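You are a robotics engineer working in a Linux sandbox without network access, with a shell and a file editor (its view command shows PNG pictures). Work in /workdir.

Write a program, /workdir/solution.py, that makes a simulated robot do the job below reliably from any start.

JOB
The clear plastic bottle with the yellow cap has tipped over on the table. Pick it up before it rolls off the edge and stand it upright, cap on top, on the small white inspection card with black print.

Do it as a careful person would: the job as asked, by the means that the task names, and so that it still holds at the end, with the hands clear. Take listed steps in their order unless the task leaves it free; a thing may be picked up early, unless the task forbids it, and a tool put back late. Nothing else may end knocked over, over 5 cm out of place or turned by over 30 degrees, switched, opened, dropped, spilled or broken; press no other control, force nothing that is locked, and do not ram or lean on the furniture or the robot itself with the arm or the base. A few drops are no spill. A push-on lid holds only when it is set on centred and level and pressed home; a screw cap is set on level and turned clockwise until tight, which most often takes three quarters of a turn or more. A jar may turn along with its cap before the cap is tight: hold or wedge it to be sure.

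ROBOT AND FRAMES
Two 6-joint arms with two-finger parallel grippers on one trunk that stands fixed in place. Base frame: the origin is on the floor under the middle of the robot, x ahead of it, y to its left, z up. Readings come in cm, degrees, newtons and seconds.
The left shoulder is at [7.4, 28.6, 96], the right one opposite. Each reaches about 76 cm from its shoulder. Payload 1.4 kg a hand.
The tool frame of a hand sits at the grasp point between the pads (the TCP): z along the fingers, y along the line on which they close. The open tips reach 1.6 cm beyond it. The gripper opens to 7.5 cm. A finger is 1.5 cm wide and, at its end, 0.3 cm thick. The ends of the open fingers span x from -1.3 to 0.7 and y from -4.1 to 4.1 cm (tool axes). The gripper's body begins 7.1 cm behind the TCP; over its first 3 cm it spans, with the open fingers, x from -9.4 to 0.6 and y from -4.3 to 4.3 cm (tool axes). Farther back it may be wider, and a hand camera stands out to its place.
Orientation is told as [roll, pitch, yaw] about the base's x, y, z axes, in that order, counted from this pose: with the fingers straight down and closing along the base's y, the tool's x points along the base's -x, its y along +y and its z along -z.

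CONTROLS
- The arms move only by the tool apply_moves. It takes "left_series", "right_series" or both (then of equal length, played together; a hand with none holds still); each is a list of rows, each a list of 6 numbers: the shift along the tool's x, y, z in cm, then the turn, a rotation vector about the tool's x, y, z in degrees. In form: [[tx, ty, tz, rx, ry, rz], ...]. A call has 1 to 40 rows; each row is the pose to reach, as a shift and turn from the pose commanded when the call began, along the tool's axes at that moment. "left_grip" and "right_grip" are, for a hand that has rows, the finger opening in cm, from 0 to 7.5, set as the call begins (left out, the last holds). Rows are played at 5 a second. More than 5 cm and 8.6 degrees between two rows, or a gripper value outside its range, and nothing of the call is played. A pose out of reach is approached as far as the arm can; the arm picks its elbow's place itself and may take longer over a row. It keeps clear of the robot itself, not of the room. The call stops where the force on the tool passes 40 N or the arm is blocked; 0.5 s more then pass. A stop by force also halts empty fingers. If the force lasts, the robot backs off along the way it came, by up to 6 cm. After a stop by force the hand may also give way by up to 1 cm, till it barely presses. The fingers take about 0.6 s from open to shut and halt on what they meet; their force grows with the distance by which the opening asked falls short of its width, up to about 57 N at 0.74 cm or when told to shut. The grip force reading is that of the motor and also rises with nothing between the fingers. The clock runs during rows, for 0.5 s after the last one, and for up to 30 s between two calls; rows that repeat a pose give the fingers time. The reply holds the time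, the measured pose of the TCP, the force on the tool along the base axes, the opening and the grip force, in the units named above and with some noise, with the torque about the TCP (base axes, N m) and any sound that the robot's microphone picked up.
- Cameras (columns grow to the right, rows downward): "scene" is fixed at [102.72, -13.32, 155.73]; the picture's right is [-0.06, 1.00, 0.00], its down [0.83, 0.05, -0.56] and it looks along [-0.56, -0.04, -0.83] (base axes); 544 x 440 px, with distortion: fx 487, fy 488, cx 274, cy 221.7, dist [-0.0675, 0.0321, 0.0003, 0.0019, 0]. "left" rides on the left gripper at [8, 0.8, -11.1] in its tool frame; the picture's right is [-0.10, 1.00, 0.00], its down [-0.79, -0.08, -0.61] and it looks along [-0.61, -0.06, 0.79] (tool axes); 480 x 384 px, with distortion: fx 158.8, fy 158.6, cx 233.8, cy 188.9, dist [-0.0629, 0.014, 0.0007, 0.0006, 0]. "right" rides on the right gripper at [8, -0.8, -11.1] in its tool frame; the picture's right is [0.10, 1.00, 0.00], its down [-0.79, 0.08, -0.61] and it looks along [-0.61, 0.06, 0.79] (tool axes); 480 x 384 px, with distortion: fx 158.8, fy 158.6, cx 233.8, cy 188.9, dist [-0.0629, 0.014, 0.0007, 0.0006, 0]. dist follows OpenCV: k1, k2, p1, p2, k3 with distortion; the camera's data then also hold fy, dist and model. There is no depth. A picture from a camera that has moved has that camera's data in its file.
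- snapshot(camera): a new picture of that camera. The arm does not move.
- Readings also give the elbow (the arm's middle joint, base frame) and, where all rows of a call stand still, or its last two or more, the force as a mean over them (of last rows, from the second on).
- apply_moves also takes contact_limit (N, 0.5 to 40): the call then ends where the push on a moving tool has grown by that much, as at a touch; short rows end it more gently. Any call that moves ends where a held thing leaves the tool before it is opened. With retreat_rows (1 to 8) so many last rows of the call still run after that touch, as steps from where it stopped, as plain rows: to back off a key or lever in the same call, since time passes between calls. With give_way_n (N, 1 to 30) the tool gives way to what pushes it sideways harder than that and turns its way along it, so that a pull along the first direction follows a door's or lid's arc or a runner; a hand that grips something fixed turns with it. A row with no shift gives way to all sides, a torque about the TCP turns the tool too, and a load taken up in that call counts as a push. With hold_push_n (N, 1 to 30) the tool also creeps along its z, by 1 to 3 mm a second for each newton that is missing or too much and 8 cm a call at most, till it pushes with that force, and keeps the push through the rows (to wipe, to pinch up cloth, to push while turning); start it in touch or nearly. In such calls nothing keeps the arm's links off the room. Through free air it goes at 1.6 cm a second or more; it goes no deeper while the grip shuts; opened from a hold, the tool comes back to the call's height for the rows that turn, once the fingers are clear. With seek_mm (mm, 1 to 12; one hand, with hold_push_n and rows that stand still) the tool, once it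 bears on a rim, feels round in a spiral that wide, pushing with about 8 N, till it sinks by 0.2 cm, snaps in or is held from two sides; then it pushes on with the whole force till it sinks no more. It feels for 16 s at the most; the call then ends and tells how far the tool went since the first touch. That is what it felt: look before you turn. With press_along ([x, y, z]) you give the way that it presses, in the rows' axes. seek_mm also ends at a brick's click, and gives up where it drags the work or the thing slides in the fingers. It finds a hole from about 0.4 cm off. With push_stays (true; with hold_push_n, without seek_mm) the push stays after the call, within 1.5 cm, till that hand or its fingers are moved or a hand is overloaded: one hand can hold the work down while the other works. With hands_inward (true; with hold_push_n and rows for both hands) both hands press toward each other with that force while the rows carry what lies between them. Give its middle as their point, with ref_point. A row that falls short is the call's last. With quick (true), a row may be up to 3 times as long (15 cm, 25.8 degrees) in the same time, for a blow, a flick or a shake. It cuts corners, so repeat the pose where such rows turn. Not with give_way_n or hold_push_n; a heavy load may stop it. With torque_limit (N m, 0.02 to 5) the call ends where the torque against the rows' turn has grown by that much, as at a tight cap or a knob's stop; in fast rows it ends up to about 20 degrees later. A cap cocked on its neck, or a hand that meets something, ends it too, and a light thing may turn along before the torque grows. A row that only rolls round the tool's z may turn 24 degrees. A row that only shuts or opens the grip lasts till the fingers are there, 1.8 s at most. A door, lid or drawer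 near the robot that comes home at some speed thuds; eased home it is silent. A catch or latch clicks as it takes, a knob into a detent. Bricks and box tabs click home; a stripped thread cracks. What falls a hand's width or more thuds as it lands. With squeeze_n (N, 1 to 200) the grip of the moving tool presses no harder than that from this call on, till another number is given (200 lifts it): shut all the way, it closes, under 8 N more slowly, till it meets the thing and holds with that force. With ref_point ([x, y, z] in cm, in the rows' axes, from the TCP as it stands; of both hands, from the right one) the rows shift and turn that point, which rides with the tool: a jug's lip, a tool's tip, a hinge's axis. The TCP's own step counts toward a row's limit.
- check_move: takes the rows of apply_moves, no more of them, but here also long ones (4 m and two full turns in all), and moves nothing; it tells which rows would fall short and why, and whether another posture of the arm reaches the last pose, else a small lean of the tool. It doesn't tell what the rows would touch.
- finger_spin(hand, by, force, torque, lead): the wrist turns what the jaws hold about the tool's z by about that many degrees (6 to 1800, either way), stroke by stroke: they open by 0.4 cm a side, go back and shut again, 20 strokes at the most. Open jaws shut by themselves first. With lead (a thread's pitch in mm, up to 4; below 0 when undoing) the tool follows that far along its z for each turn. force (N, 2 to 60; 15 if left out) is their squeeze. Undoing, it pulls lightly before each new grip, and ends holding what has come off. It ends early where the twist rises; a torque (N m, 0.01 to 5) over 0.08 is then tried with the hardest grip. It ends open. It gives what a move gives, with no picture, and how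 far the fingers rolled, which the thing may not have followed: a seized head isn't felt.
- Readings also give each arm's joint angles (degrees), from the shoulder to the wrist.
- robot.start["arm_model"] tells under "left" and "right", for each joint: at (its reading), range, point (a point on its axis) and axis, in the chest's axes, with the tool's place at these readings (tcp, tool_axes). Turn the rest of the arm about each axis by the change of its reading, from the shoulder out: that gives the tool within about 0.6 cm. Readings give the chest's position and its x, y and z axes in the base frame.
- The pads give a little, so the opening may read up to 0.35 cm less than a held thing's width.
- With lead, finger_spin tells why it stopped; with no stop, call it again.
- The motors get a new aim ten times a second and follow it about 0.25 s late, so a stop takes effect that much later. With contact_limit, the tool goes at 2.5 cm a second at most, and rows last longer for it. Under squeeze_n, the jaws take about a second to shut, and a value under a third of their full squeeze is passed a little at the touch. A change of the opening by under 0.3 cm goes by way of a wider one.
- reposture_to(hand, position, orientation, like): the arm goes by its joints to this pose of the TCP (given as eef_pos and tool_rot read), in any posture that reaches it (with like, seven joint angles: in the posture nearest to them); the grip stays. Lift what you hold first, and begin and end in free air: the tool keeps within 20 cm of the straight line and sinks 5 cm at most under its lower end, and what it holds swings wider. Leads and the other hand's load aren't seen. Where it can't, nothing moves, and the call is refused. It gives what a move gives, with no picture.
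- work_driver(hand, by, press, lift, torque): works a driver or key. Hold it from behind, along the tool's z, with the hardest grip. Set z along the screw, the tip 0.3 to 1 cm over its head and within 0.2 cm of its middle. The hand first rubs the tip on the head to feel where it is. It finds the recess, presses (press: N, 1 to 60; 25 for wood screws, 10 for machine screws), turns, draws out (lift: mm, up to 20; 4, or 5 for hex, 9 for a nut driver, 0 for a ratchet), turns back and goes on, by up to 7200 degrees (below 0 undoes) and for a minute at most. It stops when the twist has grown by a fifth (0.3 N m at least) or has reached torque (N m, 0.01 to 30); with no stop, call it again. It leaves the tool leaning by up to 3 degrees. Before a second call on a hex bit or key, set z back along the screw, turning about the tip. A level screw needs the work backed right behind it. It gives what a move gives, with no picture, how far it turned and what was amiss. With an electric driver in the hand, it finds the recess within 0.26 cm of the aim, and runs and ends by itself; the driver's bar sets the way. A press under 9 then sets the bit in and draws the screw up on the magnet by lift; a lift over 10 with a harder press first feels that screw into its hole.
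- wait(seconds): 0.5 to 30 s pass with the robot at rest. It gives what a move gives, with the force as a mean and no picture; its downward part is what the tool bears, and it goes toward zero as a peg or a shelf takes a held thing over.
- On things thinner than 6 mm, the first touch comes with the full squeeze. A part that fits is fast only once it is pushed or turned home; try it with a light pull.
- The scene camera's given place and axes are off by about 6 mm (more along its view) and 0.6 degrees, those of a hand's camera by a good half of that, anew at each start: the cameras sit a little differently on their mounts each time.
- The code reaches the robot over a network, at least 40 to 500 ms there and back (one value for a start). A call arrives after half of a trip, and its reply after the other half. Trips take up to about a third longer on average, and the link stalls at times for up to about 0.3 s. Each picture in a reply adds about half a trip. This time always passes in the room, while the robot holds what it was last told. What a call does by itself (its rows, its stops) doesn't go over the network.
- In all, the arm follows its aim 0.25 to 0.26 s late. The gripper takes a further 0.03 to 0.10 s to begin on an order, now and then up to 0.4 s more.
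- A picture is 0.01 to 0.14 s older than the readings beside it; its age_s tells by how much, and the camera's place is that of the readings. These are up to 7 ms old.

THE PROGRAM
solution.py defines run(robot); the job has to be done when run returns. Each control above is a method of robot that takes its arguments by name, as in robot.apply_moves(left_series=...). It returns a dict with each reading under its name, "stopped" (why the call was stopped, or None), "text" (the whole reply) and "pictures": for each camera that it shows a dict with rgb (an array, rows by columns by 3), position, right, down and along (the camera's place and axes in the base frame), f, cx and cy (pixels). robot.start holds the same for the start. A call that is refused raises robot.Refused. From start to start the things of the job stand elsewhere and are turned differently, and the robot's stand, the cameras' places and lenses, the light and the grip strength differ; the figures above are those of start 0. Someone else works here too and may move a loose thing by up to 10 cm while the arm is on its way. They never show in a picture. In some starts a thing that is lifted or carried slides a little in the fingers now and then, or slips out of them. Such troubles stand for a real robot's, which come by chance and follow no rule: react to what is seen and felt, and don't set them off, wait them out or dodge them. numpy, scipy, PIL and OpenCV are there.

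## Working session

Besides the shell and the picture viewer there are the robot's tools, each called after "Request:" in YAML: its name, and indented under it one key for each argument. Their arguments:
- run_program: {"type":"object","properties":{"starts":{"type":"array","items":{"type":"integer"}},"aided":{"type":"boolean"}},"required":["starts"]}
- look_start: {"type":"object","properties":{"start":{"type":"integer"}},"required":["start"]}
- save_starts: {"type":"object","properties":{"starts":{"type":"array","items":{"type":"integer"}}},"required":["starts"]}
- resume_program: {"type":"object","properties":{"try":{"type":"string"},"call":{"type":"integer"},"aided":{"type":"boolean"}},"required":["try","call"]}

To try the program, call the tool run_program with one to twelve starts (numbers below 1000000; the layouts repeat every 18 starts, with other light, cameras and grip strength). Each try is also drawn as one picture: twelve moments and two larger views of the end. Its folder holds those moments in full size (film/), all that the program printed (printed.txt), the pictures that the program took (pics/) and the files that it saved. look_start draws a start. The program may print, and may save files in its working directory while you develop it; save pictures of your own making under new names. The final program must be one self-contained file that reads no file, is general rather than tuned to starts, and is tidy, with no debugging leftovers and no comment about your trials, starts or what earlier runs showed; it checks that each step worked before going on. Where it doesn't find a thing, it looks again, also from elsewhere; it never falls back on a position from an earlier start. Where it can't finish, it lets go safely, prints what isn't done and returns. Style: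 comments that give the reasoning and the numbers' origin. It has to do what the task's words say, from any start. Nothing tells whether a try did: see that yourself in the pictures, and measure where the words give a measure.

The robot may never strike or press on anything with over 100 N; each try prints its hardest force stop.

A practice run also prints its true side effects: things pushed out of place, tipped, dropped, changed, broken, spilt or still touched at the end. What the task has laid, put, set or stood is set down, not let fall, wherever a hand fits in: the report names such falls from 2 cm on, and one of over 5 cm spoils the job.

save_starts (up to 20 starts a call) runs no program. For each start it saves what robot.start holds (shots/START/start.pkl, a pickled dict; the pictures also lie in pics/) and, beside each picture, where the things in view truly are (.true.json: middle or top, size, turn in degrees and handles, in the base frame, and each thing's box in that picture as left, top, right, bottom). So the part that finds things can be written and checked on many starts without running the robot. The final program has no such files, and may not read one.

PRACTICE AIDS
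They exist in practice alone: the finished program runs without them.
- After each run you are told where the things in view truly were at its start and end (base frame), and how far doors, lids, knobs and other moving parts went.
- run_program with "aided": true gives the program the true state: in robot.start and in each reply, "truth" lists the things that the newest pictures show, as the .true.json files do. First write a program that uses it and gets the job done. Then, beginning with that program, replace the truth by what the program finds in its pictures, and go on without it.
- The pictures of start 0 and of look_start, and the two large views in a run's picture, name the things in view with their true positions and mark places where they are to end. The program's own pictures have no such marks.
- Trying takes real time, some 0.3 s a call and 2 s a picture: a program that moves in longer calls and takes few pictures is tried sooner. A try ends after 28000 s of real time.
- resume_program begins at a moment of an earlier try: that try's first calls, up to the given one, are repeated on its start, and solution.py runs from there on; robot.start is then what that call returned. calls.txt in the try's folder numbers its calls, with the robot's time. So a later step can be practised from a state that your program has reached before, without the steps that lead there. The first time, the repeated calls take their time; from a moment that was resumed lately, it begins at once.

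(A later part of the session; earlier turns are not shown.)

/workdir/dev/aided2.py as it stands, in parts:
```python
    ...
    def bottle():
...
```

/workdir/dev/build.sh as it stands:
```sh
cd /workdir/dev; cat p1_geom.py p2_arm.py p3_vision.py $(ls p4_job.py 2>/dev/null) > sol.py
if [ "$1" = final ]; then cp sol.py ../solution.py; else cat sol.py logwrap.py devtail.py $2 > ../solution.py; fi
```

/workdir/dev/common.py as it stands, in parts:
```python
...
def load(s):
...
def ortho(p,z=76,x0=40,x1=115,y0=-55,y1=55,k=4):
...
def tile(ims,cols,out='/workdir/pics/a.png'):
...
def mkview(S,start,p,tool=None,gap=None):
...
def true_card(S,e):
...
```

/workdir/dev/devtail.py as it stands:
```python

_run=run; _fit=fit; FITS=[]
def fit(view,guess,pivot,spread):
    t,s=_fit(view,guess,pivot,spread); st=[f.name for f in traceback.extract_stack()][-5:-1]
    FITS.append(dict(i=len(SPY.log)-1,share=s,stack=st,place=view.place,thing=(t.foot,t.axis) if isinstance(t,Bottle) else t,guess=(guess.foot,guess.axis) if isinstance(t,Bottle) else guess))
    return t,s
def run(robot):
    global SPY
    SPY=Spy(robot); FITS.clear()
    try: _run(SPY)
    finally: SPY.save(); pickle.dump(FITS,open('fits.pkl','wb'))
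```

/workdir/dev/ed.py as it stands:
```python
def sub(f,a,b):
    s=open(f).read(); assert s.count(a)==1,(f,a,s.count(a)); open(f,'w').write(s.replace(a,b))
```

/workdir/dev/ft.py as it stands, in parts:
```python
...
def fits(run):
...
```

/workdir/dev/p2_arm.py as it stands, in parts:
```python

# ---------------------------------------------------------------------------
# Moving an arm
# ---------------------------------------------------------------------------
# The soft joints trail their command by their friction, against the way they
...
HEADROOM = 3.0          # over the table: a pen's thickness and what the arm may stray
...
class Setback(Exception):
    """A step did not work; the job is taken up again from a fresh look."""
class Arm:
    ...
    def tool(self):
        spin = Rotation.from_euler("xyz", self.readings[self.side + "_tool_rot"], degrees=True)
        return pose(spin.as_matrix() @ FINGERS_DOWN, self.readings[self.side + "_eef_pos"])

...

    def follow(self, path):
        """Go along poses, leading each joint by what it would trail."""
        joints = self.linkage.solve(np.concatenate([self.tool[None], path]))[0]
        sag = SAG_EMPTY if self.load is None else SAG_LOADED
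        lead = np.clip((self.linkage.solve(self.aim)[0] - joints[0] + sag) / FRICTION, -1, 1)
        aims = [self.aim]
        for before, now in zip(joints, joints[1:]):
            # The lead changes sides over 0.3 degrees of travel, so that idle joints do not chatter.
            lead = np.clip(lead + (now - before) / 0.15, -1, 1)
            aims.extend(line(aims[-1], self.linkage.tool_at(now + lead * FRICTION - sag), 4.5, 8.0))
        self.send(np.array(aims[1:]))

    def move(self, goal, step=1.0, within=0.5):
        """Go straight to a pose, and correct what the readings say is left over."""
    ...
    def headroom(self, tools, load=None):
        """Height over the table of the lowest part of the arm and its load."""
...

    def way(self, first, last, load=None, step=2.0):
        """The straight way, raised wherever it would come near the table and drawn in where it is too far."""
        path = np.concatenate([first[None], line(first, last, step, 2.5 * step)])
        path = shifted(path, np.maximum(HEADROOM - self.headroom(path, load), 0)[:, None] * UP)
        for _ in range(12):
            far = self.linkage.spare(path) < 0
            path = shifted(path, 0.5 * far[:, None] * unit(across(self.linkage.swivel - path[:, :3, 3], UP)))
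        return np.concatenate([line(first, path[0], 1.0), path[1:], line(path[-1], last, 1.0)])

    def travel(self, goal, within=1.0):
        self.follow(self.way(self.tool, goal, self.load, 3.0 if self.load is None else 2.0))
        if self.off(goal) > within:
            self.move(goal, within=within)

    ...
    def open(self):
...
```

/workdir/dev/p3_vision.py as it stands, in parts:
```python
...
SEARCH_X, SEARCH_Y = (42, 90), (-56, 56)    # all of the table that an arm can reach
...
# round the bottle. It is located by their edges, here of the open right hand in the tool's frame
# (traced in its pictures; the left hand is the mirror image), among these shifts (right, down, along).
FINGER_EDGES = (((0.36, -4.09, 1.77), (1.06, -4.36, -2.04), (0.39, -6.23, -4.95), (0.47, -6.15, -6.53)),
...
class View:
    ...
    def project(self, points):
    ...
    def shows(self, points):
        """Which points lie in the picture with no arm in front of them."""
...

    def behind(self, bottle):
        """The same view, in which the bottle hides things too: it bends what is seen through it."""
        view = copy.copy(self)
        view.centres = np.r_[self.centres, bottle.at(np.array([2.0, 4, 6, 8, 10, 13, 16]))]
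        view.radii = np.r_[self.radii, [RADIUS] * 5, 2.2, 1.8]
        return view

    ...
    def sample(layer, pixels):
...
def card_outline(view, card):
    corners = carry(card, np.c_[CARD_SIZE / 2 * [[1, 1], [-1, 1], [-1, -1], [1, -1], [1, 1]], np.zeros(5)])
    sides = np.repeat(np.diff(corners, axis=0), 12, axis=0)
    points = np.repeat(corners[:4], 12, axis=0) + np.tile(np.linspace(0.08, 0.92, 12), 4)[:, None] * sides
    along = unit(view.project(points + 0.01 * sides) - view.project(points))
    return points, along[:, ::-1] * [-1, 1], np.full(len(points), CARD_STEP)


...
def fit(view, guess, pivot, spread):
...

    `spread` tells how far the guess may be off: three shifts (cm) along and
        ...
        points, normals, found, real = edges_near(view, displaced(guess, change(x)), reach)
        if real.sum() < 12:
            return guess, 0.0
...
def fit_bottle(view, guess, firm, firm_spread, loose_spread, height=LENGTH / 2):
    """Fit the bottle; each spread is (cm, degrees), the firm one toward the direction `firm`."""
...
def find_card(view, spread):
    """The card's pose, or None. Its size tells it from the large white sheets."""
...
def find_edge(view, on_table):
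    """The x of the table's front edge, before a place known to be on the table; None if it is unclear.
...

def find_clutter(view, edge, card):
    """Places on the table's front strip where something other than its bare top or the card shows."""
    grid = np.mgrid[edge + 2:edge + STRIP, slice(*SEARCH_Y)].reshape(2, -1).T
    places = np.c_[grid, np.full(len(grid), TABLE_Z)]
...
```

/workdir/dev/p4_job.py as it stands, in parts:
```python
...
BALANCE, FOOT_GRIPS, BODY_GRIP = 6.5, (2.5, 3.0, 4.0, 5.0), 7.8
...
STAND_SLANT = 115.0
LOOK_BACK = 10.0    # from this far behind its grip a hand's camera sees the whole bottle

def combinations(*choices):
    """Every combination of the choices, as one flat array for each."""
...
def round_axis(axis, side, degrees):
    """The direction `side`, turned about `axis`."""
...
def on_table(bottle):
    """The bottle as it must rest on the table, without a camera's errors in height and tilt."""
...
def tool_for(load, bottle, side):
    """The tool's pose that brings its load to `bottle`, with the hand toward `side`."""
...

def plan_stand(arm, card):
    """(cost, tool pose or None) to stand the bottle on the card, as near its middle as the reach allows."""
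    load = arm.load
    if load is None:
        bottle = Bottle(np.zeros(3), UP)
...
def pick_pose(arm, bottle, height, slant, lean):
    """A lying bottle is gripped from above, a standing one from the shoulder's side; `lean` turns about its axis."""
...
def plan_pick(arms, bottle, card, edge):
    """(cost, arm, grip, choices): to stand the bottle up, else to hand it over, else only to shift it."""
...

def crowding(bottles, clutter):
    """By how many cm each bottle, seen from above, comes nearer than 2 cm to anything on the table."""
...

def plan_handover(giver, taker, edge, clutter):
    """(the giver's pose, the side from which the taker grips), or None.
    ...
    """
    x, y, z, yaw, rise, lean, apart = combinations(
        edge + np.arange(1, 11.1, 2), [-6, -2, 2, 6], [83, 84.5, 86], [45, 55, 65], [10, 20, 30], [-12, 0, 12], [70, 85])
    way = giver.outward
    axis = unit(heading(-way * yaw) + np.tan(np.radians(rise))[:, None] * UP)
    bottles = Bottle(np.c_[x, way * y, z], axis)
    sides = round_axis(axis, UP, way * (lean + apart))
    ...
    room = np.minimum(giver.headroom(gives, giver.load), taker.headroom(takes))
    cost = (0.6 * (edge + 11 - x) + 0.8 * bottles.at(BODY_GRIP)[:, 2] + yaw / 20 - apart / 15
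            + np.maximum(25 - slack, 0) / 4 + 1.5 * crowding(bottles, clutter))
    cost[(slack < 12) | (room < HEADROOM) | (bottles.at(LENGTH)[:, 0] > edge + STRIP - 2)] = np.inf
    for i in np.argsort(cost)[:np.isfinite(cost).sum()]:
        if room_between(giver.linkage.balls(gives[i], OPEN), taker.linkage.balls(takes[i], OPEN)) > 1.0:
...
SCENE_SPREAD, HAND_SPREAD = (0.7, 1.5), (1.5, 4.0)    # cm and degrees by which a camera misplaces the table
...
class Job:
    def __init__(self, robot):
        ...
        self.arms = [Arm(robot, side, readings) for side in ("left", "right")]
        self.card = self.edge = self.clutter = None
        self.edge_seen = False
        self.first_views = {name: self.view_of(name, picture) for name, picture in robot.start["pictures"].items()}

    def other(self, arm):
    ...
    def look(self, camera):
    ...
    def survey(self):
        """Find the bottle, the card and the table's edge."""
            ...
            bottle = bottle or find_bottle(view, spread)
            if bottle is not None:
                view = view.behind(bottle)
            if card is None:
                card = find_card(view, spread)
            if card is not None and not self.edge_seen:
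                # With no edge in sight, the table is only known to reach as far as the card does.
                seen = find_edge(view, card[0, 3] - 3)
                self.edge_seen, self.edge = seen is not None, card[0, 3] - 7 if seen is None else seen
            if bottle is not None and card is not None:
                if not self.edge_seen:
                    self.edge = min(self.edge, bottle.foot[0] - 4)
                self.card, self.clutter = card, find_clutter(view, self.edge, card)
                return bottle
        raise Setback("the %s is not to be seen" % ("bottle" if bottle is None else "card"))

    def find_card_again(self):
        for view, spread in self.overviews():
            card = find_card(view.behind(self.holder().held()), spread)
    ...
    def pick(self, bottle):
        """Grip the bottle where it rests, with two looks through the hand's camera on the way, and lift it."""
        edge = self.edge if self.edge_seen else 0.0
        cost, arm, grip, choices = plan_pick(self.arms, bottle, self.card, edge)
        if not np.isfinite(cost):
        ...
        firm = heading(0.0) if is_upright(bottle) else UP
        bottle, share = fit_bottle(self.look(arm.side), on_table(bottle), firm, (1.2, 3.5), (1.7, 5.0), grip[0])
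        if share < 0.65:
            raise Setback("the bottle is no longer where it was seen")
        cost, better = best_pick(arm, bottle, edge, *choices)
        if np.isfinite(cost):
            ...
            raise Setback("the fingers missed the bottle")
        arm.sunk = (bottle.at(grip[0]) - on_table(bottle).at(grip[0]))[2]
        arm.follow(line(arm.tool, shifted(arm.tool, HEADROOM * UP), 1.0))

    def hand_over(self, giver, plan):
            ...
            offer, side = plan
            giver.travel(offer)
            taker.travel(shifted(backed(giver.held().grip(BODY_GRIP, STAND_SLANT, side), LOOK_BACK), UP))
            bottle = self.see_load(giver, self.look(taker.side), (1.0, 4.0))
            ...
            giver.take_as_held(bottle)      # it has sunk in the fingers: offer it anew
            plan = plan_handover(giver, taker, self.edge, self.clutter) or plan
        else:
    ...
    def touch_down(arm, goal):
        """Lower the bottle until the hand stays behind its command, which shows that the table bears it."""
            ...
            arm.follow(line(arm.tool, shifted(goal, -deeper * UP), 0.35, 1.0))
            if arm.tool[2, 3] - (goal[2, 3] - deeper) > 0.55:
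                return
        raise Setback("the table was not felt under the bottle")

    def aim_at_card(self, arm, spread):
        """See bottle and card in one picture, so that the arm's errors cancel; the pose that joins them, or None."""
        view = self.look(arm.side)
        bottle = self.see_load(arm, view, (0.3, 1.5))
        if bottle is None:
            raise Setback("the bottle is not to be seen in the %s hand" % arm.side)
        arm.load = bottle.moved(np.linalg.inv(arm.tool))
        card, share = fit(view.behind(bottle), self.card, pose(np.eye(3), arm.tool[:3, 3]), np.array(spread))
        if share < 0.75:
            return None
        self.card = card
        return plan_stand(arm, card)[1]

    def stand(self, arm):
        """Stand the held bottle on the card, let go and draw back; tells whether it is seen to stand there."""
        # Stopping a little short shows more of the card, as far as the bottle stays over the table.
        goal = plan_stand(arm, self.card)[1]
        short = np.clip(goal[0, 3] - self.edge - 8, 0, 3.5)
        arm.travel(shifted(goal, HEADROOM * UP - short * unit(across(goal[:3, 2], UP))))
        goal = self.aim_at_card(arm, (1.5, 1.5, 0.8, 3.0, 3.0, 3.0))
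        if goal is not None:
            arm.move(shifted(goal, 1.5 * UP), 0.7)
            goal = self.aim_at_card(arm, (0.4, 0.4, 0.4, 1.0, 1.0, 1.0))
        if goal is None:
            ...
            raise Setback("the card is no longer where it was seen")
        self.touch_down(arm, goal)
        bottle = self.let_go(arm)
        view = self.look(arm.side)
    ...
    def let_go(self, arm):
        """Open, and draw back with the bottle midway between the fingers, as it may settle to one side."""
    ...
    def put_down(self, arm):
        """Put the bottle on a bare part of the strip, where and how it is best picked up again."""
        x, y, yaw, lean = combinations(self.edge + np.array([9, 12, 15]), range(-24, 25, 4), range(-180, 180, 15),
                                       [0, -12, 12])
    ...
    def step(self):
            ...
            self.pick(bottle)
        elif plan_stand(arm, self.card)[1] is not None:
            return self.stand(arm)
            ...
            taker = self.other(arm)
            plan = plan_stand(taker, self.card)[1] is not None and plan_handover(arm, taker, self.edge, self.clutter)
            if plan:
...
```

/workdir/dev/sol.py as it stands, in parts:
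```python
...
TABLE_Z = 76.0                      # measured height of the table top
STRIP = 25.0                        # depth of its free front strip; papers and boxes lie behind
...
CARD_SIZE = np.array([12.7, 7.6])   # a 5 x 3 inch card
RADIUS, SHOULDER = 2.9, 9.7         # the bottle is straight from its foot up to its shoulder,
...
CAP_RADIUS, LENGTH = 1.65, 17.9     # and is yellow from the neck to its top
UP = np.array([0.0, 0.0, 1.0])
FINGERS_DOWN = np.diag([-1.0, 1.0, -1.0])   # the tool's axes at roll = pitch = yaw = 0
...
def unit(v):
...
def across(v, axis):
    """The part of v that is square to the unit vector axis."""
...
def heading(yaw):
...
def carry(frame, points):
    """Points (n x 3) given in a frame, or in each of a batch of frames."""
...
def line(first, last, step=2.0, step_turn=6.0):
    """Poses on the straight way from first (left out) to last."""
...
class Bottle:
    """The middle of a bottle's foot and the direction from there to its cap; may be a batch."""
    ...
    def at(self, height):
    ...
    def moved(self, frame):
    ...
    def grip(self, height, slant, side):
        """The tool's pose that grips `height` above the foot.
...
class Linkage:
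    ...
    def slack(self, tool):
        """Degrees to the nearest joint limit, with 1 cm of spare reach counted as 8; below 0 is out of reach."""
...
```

```bash
cd /workdir/dev && python - <<'E'
from ed import sub
s=open('p4_job.py').read()
a=s.index('def crowding('); b=s.index('def plan_handover(')
s=s[:a]+'''class Strip:
    """The table's free front strip: the x of its edge, and the places on it where other things lie."""

    def __init__(self, edge, clutter):
        self.edge, self.clutter = edge, clutter

    def shifted(self, by):
        return Strip(self.edge + by[0], self.clutter + by)

    def hazard(self, bottles):
        """By how many cm each bottle, seen from above, is too near the edge or another thing for a harmless slip."""
        spine = np.stack([bottles.at(height)[..., :2] for height in np.linspace(2, LENGTH - 2, 6)])
        apart = cdist(spine.reshape(-1, 2), self.clutter[:, :2]).min(axis=1, initial=99).reshape(spine.shape[:-1])
        return np.maximum(RADIUS + SLIP_ROOM - np.minimum(apart, spine[..., 0] - self.edge).min(axis=0), 0)

    def overshoot(self, bottles):
        """By how many cm each bottle reaches beyond the strip's back."""
        return np.maximum(bottles.foot[..., 0], bottles.at(LENGTH)[..., 0]) - self.edge - STRIP


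'''+s[b:]
s=s.replace('''# ---------------------------------------------------------------------------
# The job
''','''def plan_carry(arm, goal, strip):
    """A slow way for the held bottle, bowed away from the edge where that keeps it from over other things."""
    path = arm.way(arm.tool, goal, arm.load, 1.2)
    bow, peak = combinations(np.arange(0, 6.1, 0.5), [0.1, 0.25, 0.4, 0.55, 0.7])
    shapes = np.array([np.interp(np.linspace(0, 1, len(path)), [0, at, 1], [0, 1, 0]) for at in peak])
    paths = shifted(path, (bow[:, None] * np.sin(shapes * np.pi / 2))[..., None] * heading(0.0))
    bottles = arm.load.moved(paths)
    cost = np.mean(strip.hazard(bottles) ** 2, axis=1) + 0.02 * bow
    # The first is the straight way; no other may be worse in reach, or come nearer to what stands behind the strip.
    for excess in (-arm.linkage.slack(paths), strip.overshoot(bottles)):
        cost[excess.max(axis=1) > max(excess[0].max(), 0)] = np.inf
    return paths[cost.argmin()]


def plan_card_look(arm, goal, strip):
    """A pose beside and before the standing pose, from which the held bottle does not hide the card."""
    back, aside = combinations([0, 2, 4, 6], [-7, -5, 5, 7])
    ahead = unit(across(goal[:3, 2], UP))
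    tools = shifted(goal, aside[:, None] * np.cross(UP, ahead) - back[:, None] * ahead)
    tools = shifted(tools, (HEADROOM - arm.headroom(tools, arm.load))[:, None] * UP)
    cost = (2 * strip.hazard(arm.load.moved(tools)) + np.maximum(5 - arm.linkage.slack(tools), 0)
            + 0.1 * np.linalg.norm(tools[:, :3, 3] - arm.tool[:3, 3], axis=1) - 0.4 * (back + abs(aside)))
    return tools[cost.argmin()]


# ---------------------------------------------------------------------------
# The job
''')
open('p4_job.py','w').write(s)
sub('p4_job.py','''LOOK_BACK = 10.0 ''','''SLIP_ROOM = 3.5     # about as far as a bottle rolls that slips out of a slow hand
LOOK_BACK = 10.0 ''')
sub('p4_job.py','def plan_handover(giver, taker, edge, clutter):','def plan_handover(giver, taker, strip):')
sub('p4_job.py','''    x, y, z, yaw, rise, lean, apart = combinations(
        edge + np.arange(1, 11.1, 2), [-6, -2, 2, 6], [83, 84.5, 86], [45, 55, 65], [10, 20, 30], [-12, 0, 12], [70, 85])
''','''    inside, y, z, yaw, rise, lean, apart = combinations(
        range(1, 12), [-6, -2, 2, 6], [83, 84.5, 86, 87.5], [45, 55, 65], [10, 20, 30], [-12, 0, 12], [70, 85])
''')
sub('p4_job.py','Bottle(np.c_[x, way * y, z], axis)','Bottle(np.c_[strip.edge + inside, way * y, z], axis)')
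sub('p4_job.py','''    cost = (0.6 * (edge + 11 - x) + 0.8 * bottles.at(BODY_GRIP)[:, 2] + yaw / 20 - apart / 15
            + np.maximum(25 - slack, 0) / 4 + 1.5 * crowding(bottles, clutter))
    cost[(slack < 12) | (room < HEADROOM) | (bottles.at(LENGTH)[:, 0] > edge + STRIP - 2)] = np.inf
''','''    cost = (0.8 * bottles.at(BODY_GRIP)[:, 2] - 0.4 * inside + 1.5 * strip.hazard(bottles) + yaw / 20 - apart / 15
            + np.maximum(25 - slack, 0) / 4)
    cost[(slack < 12) | (room < HEADROOM) | (strip.overshoot(bottles) > -2)] = np.inf
''')
sub('p4_job.py','''        self.card = self.edge = self.clutter = None
        self.edge_seen = False
''','''        self.card = self.edge = self.strip = None
''')
sub('p4_job.py','''            if card is not None and not self.edge_seen:
                # With no edge in sight, the table is only known to reach as far as the card does.
                seen = find_edge(view, card[0, 3] - 3)
                self.edge_seen, self.edge = seen is not None, card[0, 3] - 7 if seen is None else seen
            if bottle is not None and card is not None:
                if not self.edge_seen:
                    self.edge = min(self.edge, bottle.foot[0] - 4)
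                self.card, self.clutter = card, find_clutter(view, self.edge, card)
                return bottle
        raise Setback("the %s is not to be seen" % ("bottle" if bottle is None else "card"))
''','''            if bottle is not None and card is not None:
                self.edge = self.edge or find_edge(view, card[0, 3] - 3)
                # With no edge in sight, the table is only known to reach as far as the things on it do.
                edge = self.edge or min(card[0, 3] - 7, bottle.foot[0] - 4)
                self.card, self.strip = card, Strip(edge, find_clutter(view, edge, card))
                if self.edge or spread is HAND_SPREAD:
                    return bottle
        raise Setback("the %s is not to be seen" % ("bottle" if bottle is None else "card"))
''')
sub('p4_job.py','''        edge = self.edge if self.edge_seen else 0.0
''','''        edge, surveyed = self.edge or 0.0, bottle
''')
sub('p4_job.py','''        arm.sunk = (bottle.at(grip[0]) - on_table(bottle).at(grip[0]))[2]
''','''        # The bottle ties this arm's readings to the table's height and to the things surveyed along with it.
        arm.sunk = (bottle.at(grip[0]) - on_table(bottle).at(grip[0]))[2]
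        self.strip = self.strip.shifted(bottle.foot - surveyed.foot)
''')
sub('p4_job.py','            giver.travel(offer)\n','            giver.follow(plan_carry(giver, offer, self.strip))\n')
sub('p4_job.py','plan_handover(giver, taker, self.edge, self.clutter)','plan_handover(giver, taker, self.strip)')
sub('p4_job.py','plan_handover(arm, taker, self.edge, self.clutter)','plan_handover(arm, taker, self.strip)')
sub('p4_job.py','''        # Stopping a little short shows more of the card, as far as the bottle stays over the table.
        goal = plan_stand(arm, self.card)[1]
        short = np.clip(goal[0, 3] - self.edge - 8, 0, 3.5)
        arm.travel(shifted(goal, HEADROOM * UP - short * unit(across(goal[:3, 2], UP))))
''','''        arm.follow(plan_carry(arm, plan_card_look(arm, plan_stand(arm, self.card)[1], self.strip), self.strip))
''')
sub('p4_job.py','''            arm.move(shifted(goal, 1.5 * UP), 0.7)
''','''            arm.move(shifted(goal, 1.8 * UP), 0.8)
''')
sub('p4_job.py','''            if arm.tool[2, 3] - (goal[2, 3] - deeper) > 0.55:
                return
''','''            if arm.tool[2, 3] - (goal[2, 3] - deeper) > 0.55:
                # Pressing has bent the wrist and tilted the bottle: ease off at the height that was found.
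                arm.follow(line(arm.tool, shifted(goal, (arm.tool - goal)[2, 3] * UP), 0.35, 1.0), resting=True)
                return
''')
sub('p2_arm.py','''    def follow(self, path):
        """Go along poses, leading each joint by what it would trail."""''','''    def follow(self, path, resting=False):
        """Go along poses, leading each joint by what it would trail; a `resting` load weighs on the table instead."""''')
sub('p2_arm.py','SAG_EMPTY if self.load is None else','SAG_EMPTY if self.load is None or resting else')
sub('p2_arm.py','self.follow(self.way(self.tool, goal, self.load, 3.0 if self.load is None else 2.0))','self.follow(self.way(self.tool, goal))')
sub('p2_arm.py','def way(self, first, last, load=None, step=2.0):','def way(self, first, last, load=None, step=3.0):')
s=open('p4_job.py').read()
a=s.index('        x, y, yaw, lean = combinations(self.edge'); b=s.index('        self.touch_down(arm, goal)\n        self.let_go(arm)')
s=s[:a]+'''        goal = plan_put_down(arm, self.arms, self.card, self.strip)
        arm.follow(plan_carry(arm, shifted(goal, HEADROOM * UP), self.strip))
'''+s[b:]
s=s.replace('''def plan_card_look(''','''def plan_put_down(arm, arms, card, strip):
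    """The pose that lays the bottle on a bare part of the strip, where and how it is best picked up again."""
    x, y, yaw, lean = combinations([9, 12, 15], range(-24, 25, 6), range(-180, 180, 15), [0, -12, 12, -24, 24])
    middles = np.c_[strip.edge + x, y, np.full(len(x), TABLE_Z + RADIUS + arm.sunk)]
    bottles = Bottle(middles - LENGTH / 2 * heading(yaw), heading(yaw))
    tools = tool_for(arm.load, bottles, round_axis(bottles.axis, UP, lean))
    on_card = Strip(0.0, carry(card, np.mgrid[-4:5:4, -1:2:2, :1].reshape(3, -1).T)).hazard(bottles)
    # Lying along the edge it could roll off, lying across it cannot.
    cost = abs(lean) / 12 + 2 * abs(bottles.axis[:, 1]) + abs(yaw) / 45 + 2 * strip.hazard(bottles) + on_card
    cost[(arm.linkage.slack(tools) < 5) | (arm.headroom(tools) < 0.1 + min(arm.sunk, 0))] = np.inf
    cost[strip.overshoot(bottles) > 0] = np.inf
    good = np.argsort(cost)[:min(np.isfinite(cost).sum(), 150)]
    if not len(good):
        return shifted(arm.tool, -arm.headroom(arm.tool, arm.load) * UP)
    return tools[min(good, key=lambda i: cost[i] + plan_pick(arms, bottles[i], card, 0.0)[0])]


def plan_card_look(''')
s=s.replace('"""Put the bottle on a bare part of the strip, where and how it is best picked up again."""','"""Put the bottle back on the table, to grip it afresh."""')
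open('p4_job.py','w').write(s)
sub('p4_job.py','''def plan_stand(arm, card):''','''def plan_stand(arm, card, load=None):''')
sub('p4_job.py','''    load = arm.load
    if load is None:''','''    if load is None:''')
sub('p4_job.py','return plan_stand(arm, card)[1]','return plan_stand(arm, card, arm.load)[1]')
sub('p4_job.py','''        arm.follow(plan_carry(arm, plan_card_look(arm, plan_stand(arm, self.card)[1], self.strip), self.strip))
''','''        goal = plan_stand(arm, self.card, arm.load)[1]
        arm.follow(plan_carry(arm, plan_card_look(arm, goal, self.strip), self.strip))
''')
sub('p4_job.py','elif plan_stand(arm, self.card)[1] is not None:','elif plan_stand(arm, self.card, arm.load)[1] is not None:')
sub('p3_vision.py','''    sides = np.repeat(np.diff(corners, axis=0), 12, axis=0)
    points = np.repeat(corners[:4], 12, axis=0) + np.tile(np.linspace(0.08, 0.92, 12), 4)[:, None] * sides''','''    sides = np.repeat(np.diff(corners, axis=0), 16, axis=0)
    points = np.repeat(corners[:4], 16, axis=0) + np.tile(np.linspace(0.08, 0.92, 16), 4)[:, None] * sides''')
sub('p3_vision.py','if real.sum() < 12:','if real.sum() < 10:')
E
sh build.sh; cat > ev3.py <<'E'
from common import *; import sol as S,time
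class Rb: pass
for s in list(range(18))+[27,45,63]:
    d,t=load(s); rb=Rb(); rb.start=d; t0=time.time(); J=S.Job(rb); b=J.survey(); t1=time.time()
    def put(a,T):
        a.readings[a.side+'_eef_pos']=T[:3,3]; a.readings[a.side+'_tool_rot']=Rot.from_matrix(T[:3,:3]@S.FINGERS_DOWN.T).as_euler('xyz',degrees=True)
    c,arm,g,_=S.plan_pick(J.arms,b,J.card,J.edge); G=S.pick_pose(arm,S.on_table(b),*g); arm.load=S.on_table(b).moved(np.linalg.inv(G)); put(arm,S.shifted(G,3*S.UP))
    o=J.other(arm); p=S.plan_handover(arm,o,J.strip); t2=time.time()
    if p is None: print(s,c,arm.side,g,None); continue
    B=arm.load.moved(p[0]); T=B.grip(7.8,115.,p[1]); o.load=B.moved(np.linalg.inv(T)); P=S.plan_stand(o,J.card,o.load)[1]
    w0=arm.way(arm.tool,p[0],arm.load,1.2); w1=S.plan_carry(arm,p[0],J.strip); put(o,T); K=S.plan_card_look(o,P,J.strip); w3=S.plan_carry(o,K,J.strip); t3=time.time()
    hz=lambda a,w: J.strip.hazard(a.load.moved(w))
    print(s,np.r_[g],'foot',B.foot,np.degrees([np.arctan2(B.axis[1],B.axis[0]),np.arcsin(B.axis[2])]),'bow',(w1-w0)[:,0,3].max().round(1),'hz0',hz(arm,w0).max().round(1),'hz',hz(arm,w1)[::4],'look',(K-P)[:2,3],hz(o,w3).max().round(1),len(w1),len(w3),np.r_[t1-t0,t2-t1,t3-t2])
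E
python ev3.py
```

```text
0 [ 3. 24. -8.] foot [66.1  6.  86. ] [-65.  10.] bow 0.0 hz0 4.6 hz [4.6 4.3 3.3 2.2 1.  0.6 0. ] look [-0.2  7. ] 0.1 26 30 [1.3 0.1 0. ]
1 [ 5. 48. -4.] foot [65.3  6.  83. ] [-65.  20.] bow 1.5 hz0 1.8 hz [1.4 1.1 0.7 0.  0.  0.  0. ] look [-2.1 -9. ] 0.0 25 26 [1.3 0.1 0. ]
2 [ 4. 24. -8.] foot [67.3  2.  86. ] [-65.  10.] bow 1.0 hz0 3.4 hz [3.4 2.4 0.5 0.  0.  0.  0. ] look [-7.  6.] 0.3 27 29 [1.2 0.1 0. ]
3 [ 5. 51.  0.] foot [63.7  6.  83. ] [-65.  20.] bow 1.0 hz0 5.5 hz [5.5 1.9 0.3 0.  0.  0.  0. ] look [-0.2 -7.3] 0.2 25 26 [1.  0.1 0. ]
4 [ 4. 24. -4.] foot [66.4  2.  86. ] [-65.  10.] bow 0.5 hz0 5.1 hz [5.1 4.7 2.3 1.  0.9 0.8 0.9] look [-3.9 -8.4] 1.1 27 30 [1.  0.1 0. ]
5 [ 5. 39. -8.] foot [60.3  2.  83. ] [-55.  10.] bow 0.0 hz0 5.0 hz [4.9 4.9 4.3 2.9 1.3 0.1] look [-6.7  6.3] 0.2 21 29 [1.  0.1 0. ]
6 [ 5. 36. -8.] foot [61.4  2.  83. ] [-55.  10.] bow 0.0 hz0 4.9 hz [4.8 4.8 3.9 2.6 1.2 0.1] look [-2.7 -7.6] 0.3 21 29 [1.1 0.1 0. ]
7 [ 5. 39. -8.] foot [64.2 -2.  84.5] [-65.  20.] bow 1.0 hz0 2.7 hz [1.8 2.1 2.1 1.6 0.9 0.  0. ] look [-7.3  5.6] 0.0 25 26 [1.2 0.1 0. ]
8 [ 5. 36. -4.] foot [66.2  2.  84.5] [-65.  20.] bow 0.5 hz0 4.7 hz [2.6 4.9 2.7 1.  0.7 0.5 0.6] look [-0.5  7. ] 0.6 25 28 [1.4 0.1 0. ]
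9 [ 5. 39.  0.] foot [66.4  2.  84.5] [-65.  20.] bow 3.5 hz0 4.8 hz [4.8 1.  0.  0.  0.  0.  0. ] look [-5.5  5.9] 0.0 25 26 [1.1 0.1 0. ]
10 [ 5. 45.  0.] foot [65.4  6.  83. ] [-65.  20.] bow 3.0 hz0 2.2 hz [1.6 1.  0.2 0.  0.  0.  0. ] look [ 1.3 -6.9] 0.0 25 27 [1.1 0.1 0. ]
11 [ 5. 51.  0.] foot [64.7  6.  83. ] [-65.  20.] bow 1.0 hz0 2.5 hz [2.4 2.1 0.3 0.  0.  0.  0. ] look [-8.   4.5] 0.0 25 26 [1.2 0.1 0. ]
12 [ 4. 33. -4.] foot [65.   2.  84.5] [-65.  10.] bow 0.5 hz0 5.1 hz [5.1 3.5 1.  0.4 0.2 0.  0.2] look [-5.6  5.8] 0.2 25 29 [1.3 0.1 0. ]
13 [ 4. 33. -8.] foot [66.7  2.  86. ] [-65.  20.] bow 1.5 hz0 2.7 hz [2.7 2.1 1.5 1.  0.7 0.7 1.6] look [-6.7  6.3] 1.6 25 27 [1.4 0.1 0. ]
14 [ 5. 48.  0.] foot [65.4  6.  83. ] [-65.  20.] bow 1.5 hz0 1.9 hz [1.6 1.  0.2 0.  0.  0.  0. ] look [-5.9  5.5] 0.0 25 26 [0.9 0.1 0. ]
15 [ 4. 36. -4.] foot [66.7  2.  86. ] [-65.  20.] bow 0.0 hz0 2.4 hz [2.4 2.  1.9 1.6 1.3 0.9 0.6] look [-5.5  5.9] 0.6 25 26 [1.1 0.1 0. ]
16 [ 5. 51.  0.] foot [62.5  2.  83. ] [-55.  20.] bow 1.0 hz0 1.7 hz [1.7 1.1 0.  0.  0.  0.  0. ] look [-0.9 -9.2] 0.2 25 26 [1.  0.1 0. ]
17 [ 5. 45.  0.] foot [65.3  6.  83. ] [-65.  20.] bow 0.5 hz0 4.8 hz [4.8 1.1 1.  0.8 0.2 0.  0. ] look [-8.   4.6] 0.0 25 26 [1.1 0.1 0. ]
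27 [ 4. 36.  0.] foot [66.9  2.  86. ] [-65.  20.] bow 4.0 hz0 2.9 hz [1.6 1.  0.2 0.  0.  0.  1.6] look [-4.3 -8.1] 1.6 25 27 [1.4 0.1 0. ]
45 [ 4. 33.  0.] foot [67.3  2.  86. ] [-65.  20.] bow 2.5 hz0 3.6 hz [2.3 2.3 1.8 0.  0.  0.  1.6] look [-4.4 -8.1] 1.6 25 27 [1.2 0.1 0. ]
63 [ 5. 36. -4.] foot [67.1  2.  84.5] [-65.  20.] bow 3.0 hz0 2.8 hz [1.6 1.  0.4 0.  0.  0.  0.6] look [-4.2 -8.2] 0.6 25 27 [1.4 0.1 0. ]
```

```bash
cd /workdir/dev && python - <<'E'
from ed import sub
sub('p3_vision.py','''    def behind(self, bottle):''','''    def behind(self, bottle, margin=0.0):''')
sub('p3_vision.py','''        view.radii = np.r_[self.radii, [RADIUS] * 5, 2.2, 1.8]''','''        view.radii = np.r_[self.radii, margin + np.r_[[RADIUS] * 5, 2.2, 1.8]]''')
sub('p4_job.py','''            if bottle is not None:
                view = view.behind(bottle)
            if card is None:
                card = find_card(view, spread)
''','''            if card is None:
                card = find_card(view.behind(bottle) if bottle else view, spread)
''')
sub('p4_job.py','find_clutter(view, edge, card))','find_clutter(view.behind(bottle, 0.9), edge, card))')
sub('p3_vision.py','edge + 2:edge + STRIP,','edge + 2:edge + STRIP - 2,')
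E
sh build.sh; python ev3.py; cat > cl.py <<'E'
from common import *; import sol as S
class Rb: pass
ims=[]
for s in list(range(18))+[27,45]:
    d,t=load(s); rb=Rb(); rb.start=d; J=S.Job(rb); v=J.first_views['scene']; b=J.survey()
    k=3; im=ortho(d['pictures']['scene'],76,45,105,-55,55,k)
    for p in J.strip.clutter: cv2.circle(im,(int((55-p[1])*k),int((105-p[0])*k)),1,(0,255,0),-1)
    for x in(J.edge,J.edge+25): cv2.line(im,(0,int((105-x)*k)),(330,int((105-x)*k)),(0,160,255))
    cv2.putText(im,str(s),(2,175),0,.45,(255,255,0)); ims.append(im)
tile(ims,4)
E
python cl.py
```

```text
0 [ 3. 24. -8.] foot [66.1  6.  86. ] [-65.  10.] bow 0.0 hz0 1.2 hz [0.3 0.3 1.1 1.1 1.  0.6 0. ] look [-0.2  7. ] 0.1 26 30 [1.1 0.1 0. ]
1 [ 5. 48. -4.] foot [65.3  6.  83. ] [-65.  20.] bow 1.5 hz0 1.8 hz [1.4 1.1 0.7 0.  0.  0.  0. ] look [-2.1 -9. ] 0.0 25 26 [1.1 0.1 0. ]
2 [ 4. 24. -8.] foot [67.3  2.  86. ] [-65.  10.] bow 0.5 hz0 1.2 hz [1.2 0.6 0.1 0.  0.  0.  0. ] look [-7.  6.] 0.1 27 29 [1.1 0.1 0. ]
3 [ 5. 51.  0.] foot [63.7  6.  83. ] [-65.  20.] bow 1.0 hz0 1.7 hz [1.  1.1 0.3 0.  0.  0.  0. ] look [-0.2 -7.3] 0.2 25 26 [0.9 0.1 0. ]
4 [ 4. 24. -4.] foot [66.4  2.  86. ] [-65.  10.] bow 1.0 hz0 0.9 hz [0.8 0.5 0.3 0.1 0.  0.1 0.4] look [-3.9 -8.4] 0.6 27 30 [0.9 0.1 0. ]
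5 [ 5. 39. -8.] foot [60.3  6.  83. ] [-55.  10.] bow 1.0 hz0 1.4 hz [0.9 1.  0.3 0.  0.  0. ] look [-6.7  6.3] 0.0 21 29 [1.  0.1 0. ]
6 [ 5. 36. -8.] foot [60.4  6.  83. ] [-55.  10.] bow 1.5 hz0 1.5 hz [0.4 0.4 0.3 0.  0.  0. ] look [-2.7 -7.6] 0.1 21 29 [0.9 0.1 0. ]
7 [ 5. 39. -8.] foot [64.2 -2.  84.5] [-65.  20.] bow 1.0 hz0 2.7 hz [1.8 2.1 2.1 1.6 0.9 0.  0. ] look [-7.3  5.6] 0.0 25 26 [1.  0.1 0. ]
8 [ 5. 36. -4.] foot [66.2  2.  84.5] [-65.  20.] bow 1.5 hz0 1.6 hz [1.6 0.8 0.1 0.  0.  0.1 0.6] look [-0.5  7. ] 0.6 25 28 [1.3 0.1 0. ]
9 [ 5. 39.  0.] foot [66.4  2.  84.5] [-65.  20.] bow 3.5 hz0 2.4 hz [1.6 1.  0.  0.  0.  0.  0. ] look [-5.5  5.9] 0.0 25 26 [1.  0.1 0. ]
10 [ 5. 45.  0.] foot [65.4  6.  83. ] [-65.  20.] bow 3.0 hz0 2.2 hz [1.1 0.9 0.2 0.  0.  0.  0. ] look [ 1.3 -6.9] 0.0 25 27 [0.9 0.1 0. ]
11 [ 5. 51.  0.] foot [64.7  6.  83. ] [-65.  20.] bow 1.0 hz0 2.5 hz [2.1 2.1 0.3 0.  0.  0.  0. ] look [-8.   4.5] 0.0 25 26 [1.  0.1 0. ]
12 [ 4. 33. -4.] foot [65.   2.  84.5] [-65.  10.] bow 0.5 hz0 0.8 hz [0.8 0.4 0.2 0.  0.  0.  0. ] look [-5.6  5.8] 0.0 25 29 [1.1 0.1 0. ]
13 [ 4. 33. -8.] foot [66.7  2.  86. ] [-65.  20.] bow 1.5 hz0 2.7 hz [2.7 2.1 1.5 1.  0.7 0.7 1.6] look [-6.7  6.3] 1.6 25 27 [1.2 0.1 0. ]
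14 [ 5. 48.  0.] foot [65.4  6.  83. ] [-65.  20.] bow 1.5 hz0 1.7 hz [1.  0.7 0.2 0.  0.  0.  0. ] look [-5.9  5.5] 0.0 25 26 [1.  0.1 0. ]
15 [ 4. 36. -4.] foot [65.7  6.  84.5] [-65.  10.] bow 0.0 hz0 1.8 hz [1.8 1.7 1.5 1.3 1.1 0.8 0.6] look [-5.5  5.9] 0.6 25 29 [1.  0.1 0. ]
16 [ 5. 51.  0.] foot [62.5  2.  83. ] [-55.  20.] bow 1.0 hz0 1.6 hz [1.3 1.1 0.  0.  0.  0.  0. ] look [-0.9 -9.2] 0.2 25 26 [1.  0.1 0. ]
17 [ 5. 45.  0.] foot [65.3  6.  83. ] [-65.  20.] bow 0.5 hz0 1.5 hz [1.3 1.1 1.  0.8 0.2 0.  0. ] look [-8.   4.6] 0.0 25 26 [1.1 0.1 0. ]
27 [ 4. 36.  0.] foot [66.9  2.  86. ] [-65.  20.] bow 4.0 hz0 2.9 hz [1.6 1.  0.2 0.  0.  0.  1.6] look [-4.3 -8.1] 1.6 25 27 [1.5 0.1 0. ]
45 [ 4. 33.  0.] foot [67.3  2.  86. ] [-65.  20.] bow 2.5 hz0 3.6 hz [2.3 2.3 1.8 0.  0.  0.  1.6] look [-4.4 -8.1] 1.6 25 27 [1.2 0.1 0. ]
63 [ 5. 36. -4.] foot [67.1  2.  84.5] [-65.  20.] bow 3.0 hz0 2.8 hz [1.6 1.  0.4 0.  0.  0.  0.6] look [-4.2 -8.2] 0.6 25 27 [1.4 0.1 0. ]
```

View /workdir/pics/a.png

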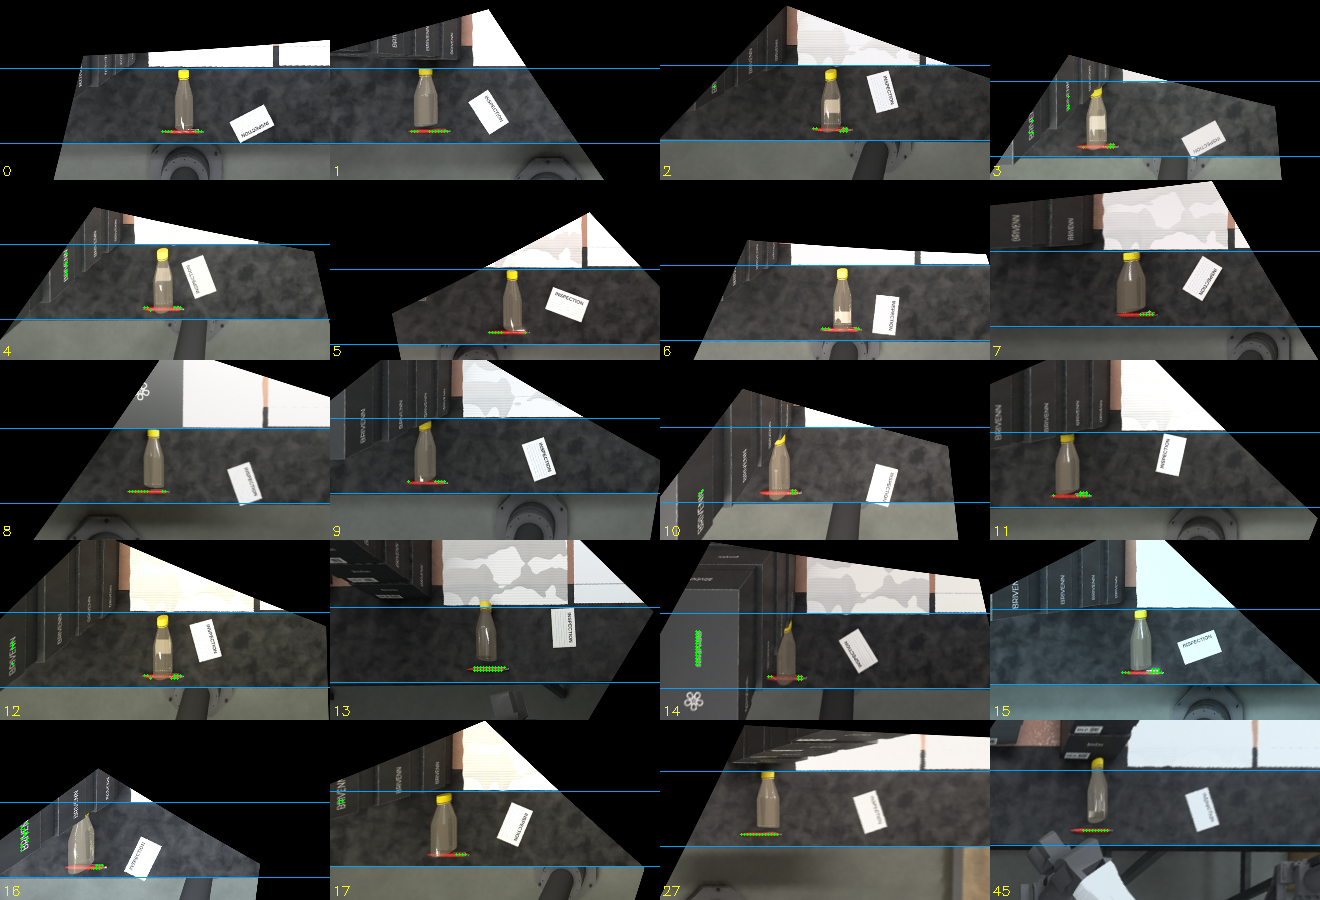

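```bash
cd /workdir/dev && python - <<'E'
from ed import sub
s=open('p3_vision.py').read()
a=s.index('def find_clutter(')
s=s[:a]+'''def find_clutter(view, edge, bottle, card, height=TABLE_Z):
    """Places on the table's front strip where something shows other than its bare top, the bottle or the card."""
    grid = np.mgrid[edge + 2:edge + STRIP - 2, slice(*SEARCH_Y)].reshape(2, -1).T
    places = np.c_[grid, np.full(len(grid), height)]
    off_card = np.any(abs(carry(np.linalg.inv(card), places)[:, :2]) > CARD_SIZE / 2 + 3, axis=1)
    steep = unit(view.place - places)[:, 2] > 0.55      # a grazing look misplaces things
    places = places[view.behind(bottle, 0.9).shows(places) & off_card & steep]
    if not len(places):
        return places
    colour = view.sample(view.log, view.project(places))
    return places[(colour - np.median(colour, axis=0)).max(axis=1) > 0.6]    # the mottling stays under 0.4
'''
open('p3_vision.py','w').write(s)
sub('p4_job.py','find_clutter(view.behind(bottle, 0.9), edge, card))','find_clutter(view, edge, bottle, card))')
sub('p4_job.py','''    def shifted(self, by):
        return Strip(self.edge + by[0], self.clutter + by)

''','')
sub('p4_job.py','''        # The bottle ties this arm's readings to the table's height and to the things surveyed along with it.
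        arm.sunk = (bottle.at(grip[0]) - on_table(bottle).at(grip[0]))[2]
        self.strip = self.strip.shifted(bottle.foot - surveyed.foot)
''','')
sub('p4_job.py','''        bottle, share = fit_bottle(self.look(arm.side), on_table(bottle), firm, (1.2, 3.5), (1.7, 5.0), grip[0])
        if share < 0.65:
            raise Setback("the bottle is no longer where it was seen")
''','''        view = self.look(arm.side)
        bottle, share = fit_bottle(view, on_table(bottle), firm, (1.2, 3.5), (1.7, 5.0), grip[0])
        if share < 0.65:
            raise Setback("the bottle is no longer where it was seen")
        # The bottle ties this arm's readings to the table, and its camera shows what the bottle hid before.
        arm.sunk, by = (bottle.at(grip[0]) - on_table(bottle).at(grip[0]))[2], bottle.foot - surveyed.foot
        near = find_clutter(view, self.strip.edge + by[0], bottle, shifted(self.card, by), TABLE_Z + arm.sunk)
        self.strip = Strip(self.strip.edge + by[0], np.r_[self.strip.clutter + by, near])
''')
E
sh build.sh; cat > cl.py <<'E'
from ft import *
import glob
ims=[]
for f in sorted(glob.glob('/workdir/runs/011*/log.pkl')):
    run=f.split('/')[-2]; L,F=fits(run); x=[x for x in F if 'pick' in x['stack']][0]; e=x['e']
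    v=mkview(S,L[0]['r'],x['p'],e['tool'],e['gap']); v.place=x['place']; b=x['t']
    c=S.find_clutter(v,b.foot[0]-6.9,b,true_card(S,e),b.at(4.)[2]-2.9); im=x['p']['rgb'].copy()
    for q in v.project(c): cv2.circle(im,tuple(q.round().astype(int)),2,(0,255,0),-1)
    ims.append(cv2.resize(np.ascontiguousarray(im[::-1,::-1]),(320,256),interpolation=cv2.INTER_AREA))
tile(ims,4)
E
python cl.py
```

```text
(no output)
```

View /workdir/pics/a.png

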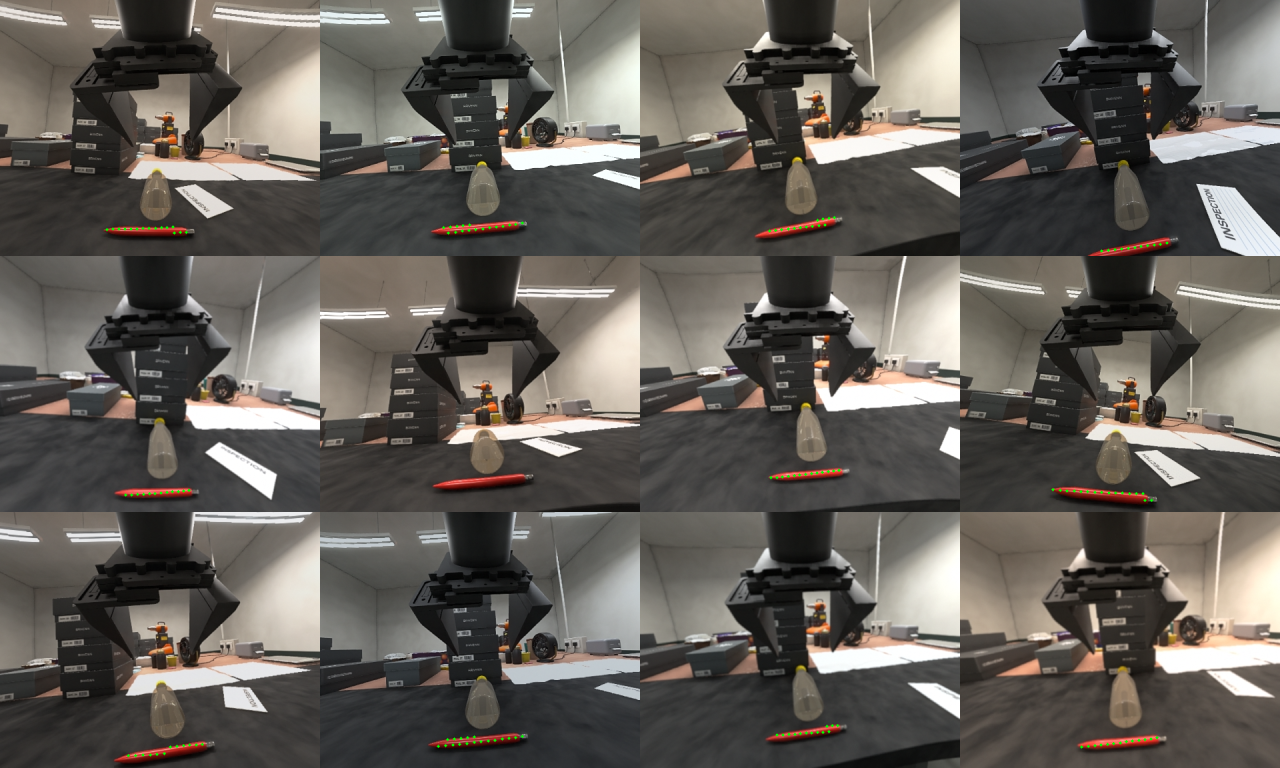

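```bash
cd /workdir/dev && sed -i 's/\[:, 2\] > 0.55      # a grazing/[:, 2] > 0.4       # a grazing/' p3_vision.py && sh build.sh && grep -n grazing sol.py
```

```text
631:    steep = unit(view.place - places)[:, 2] > 0.4       # a grazing look misplaces things
```

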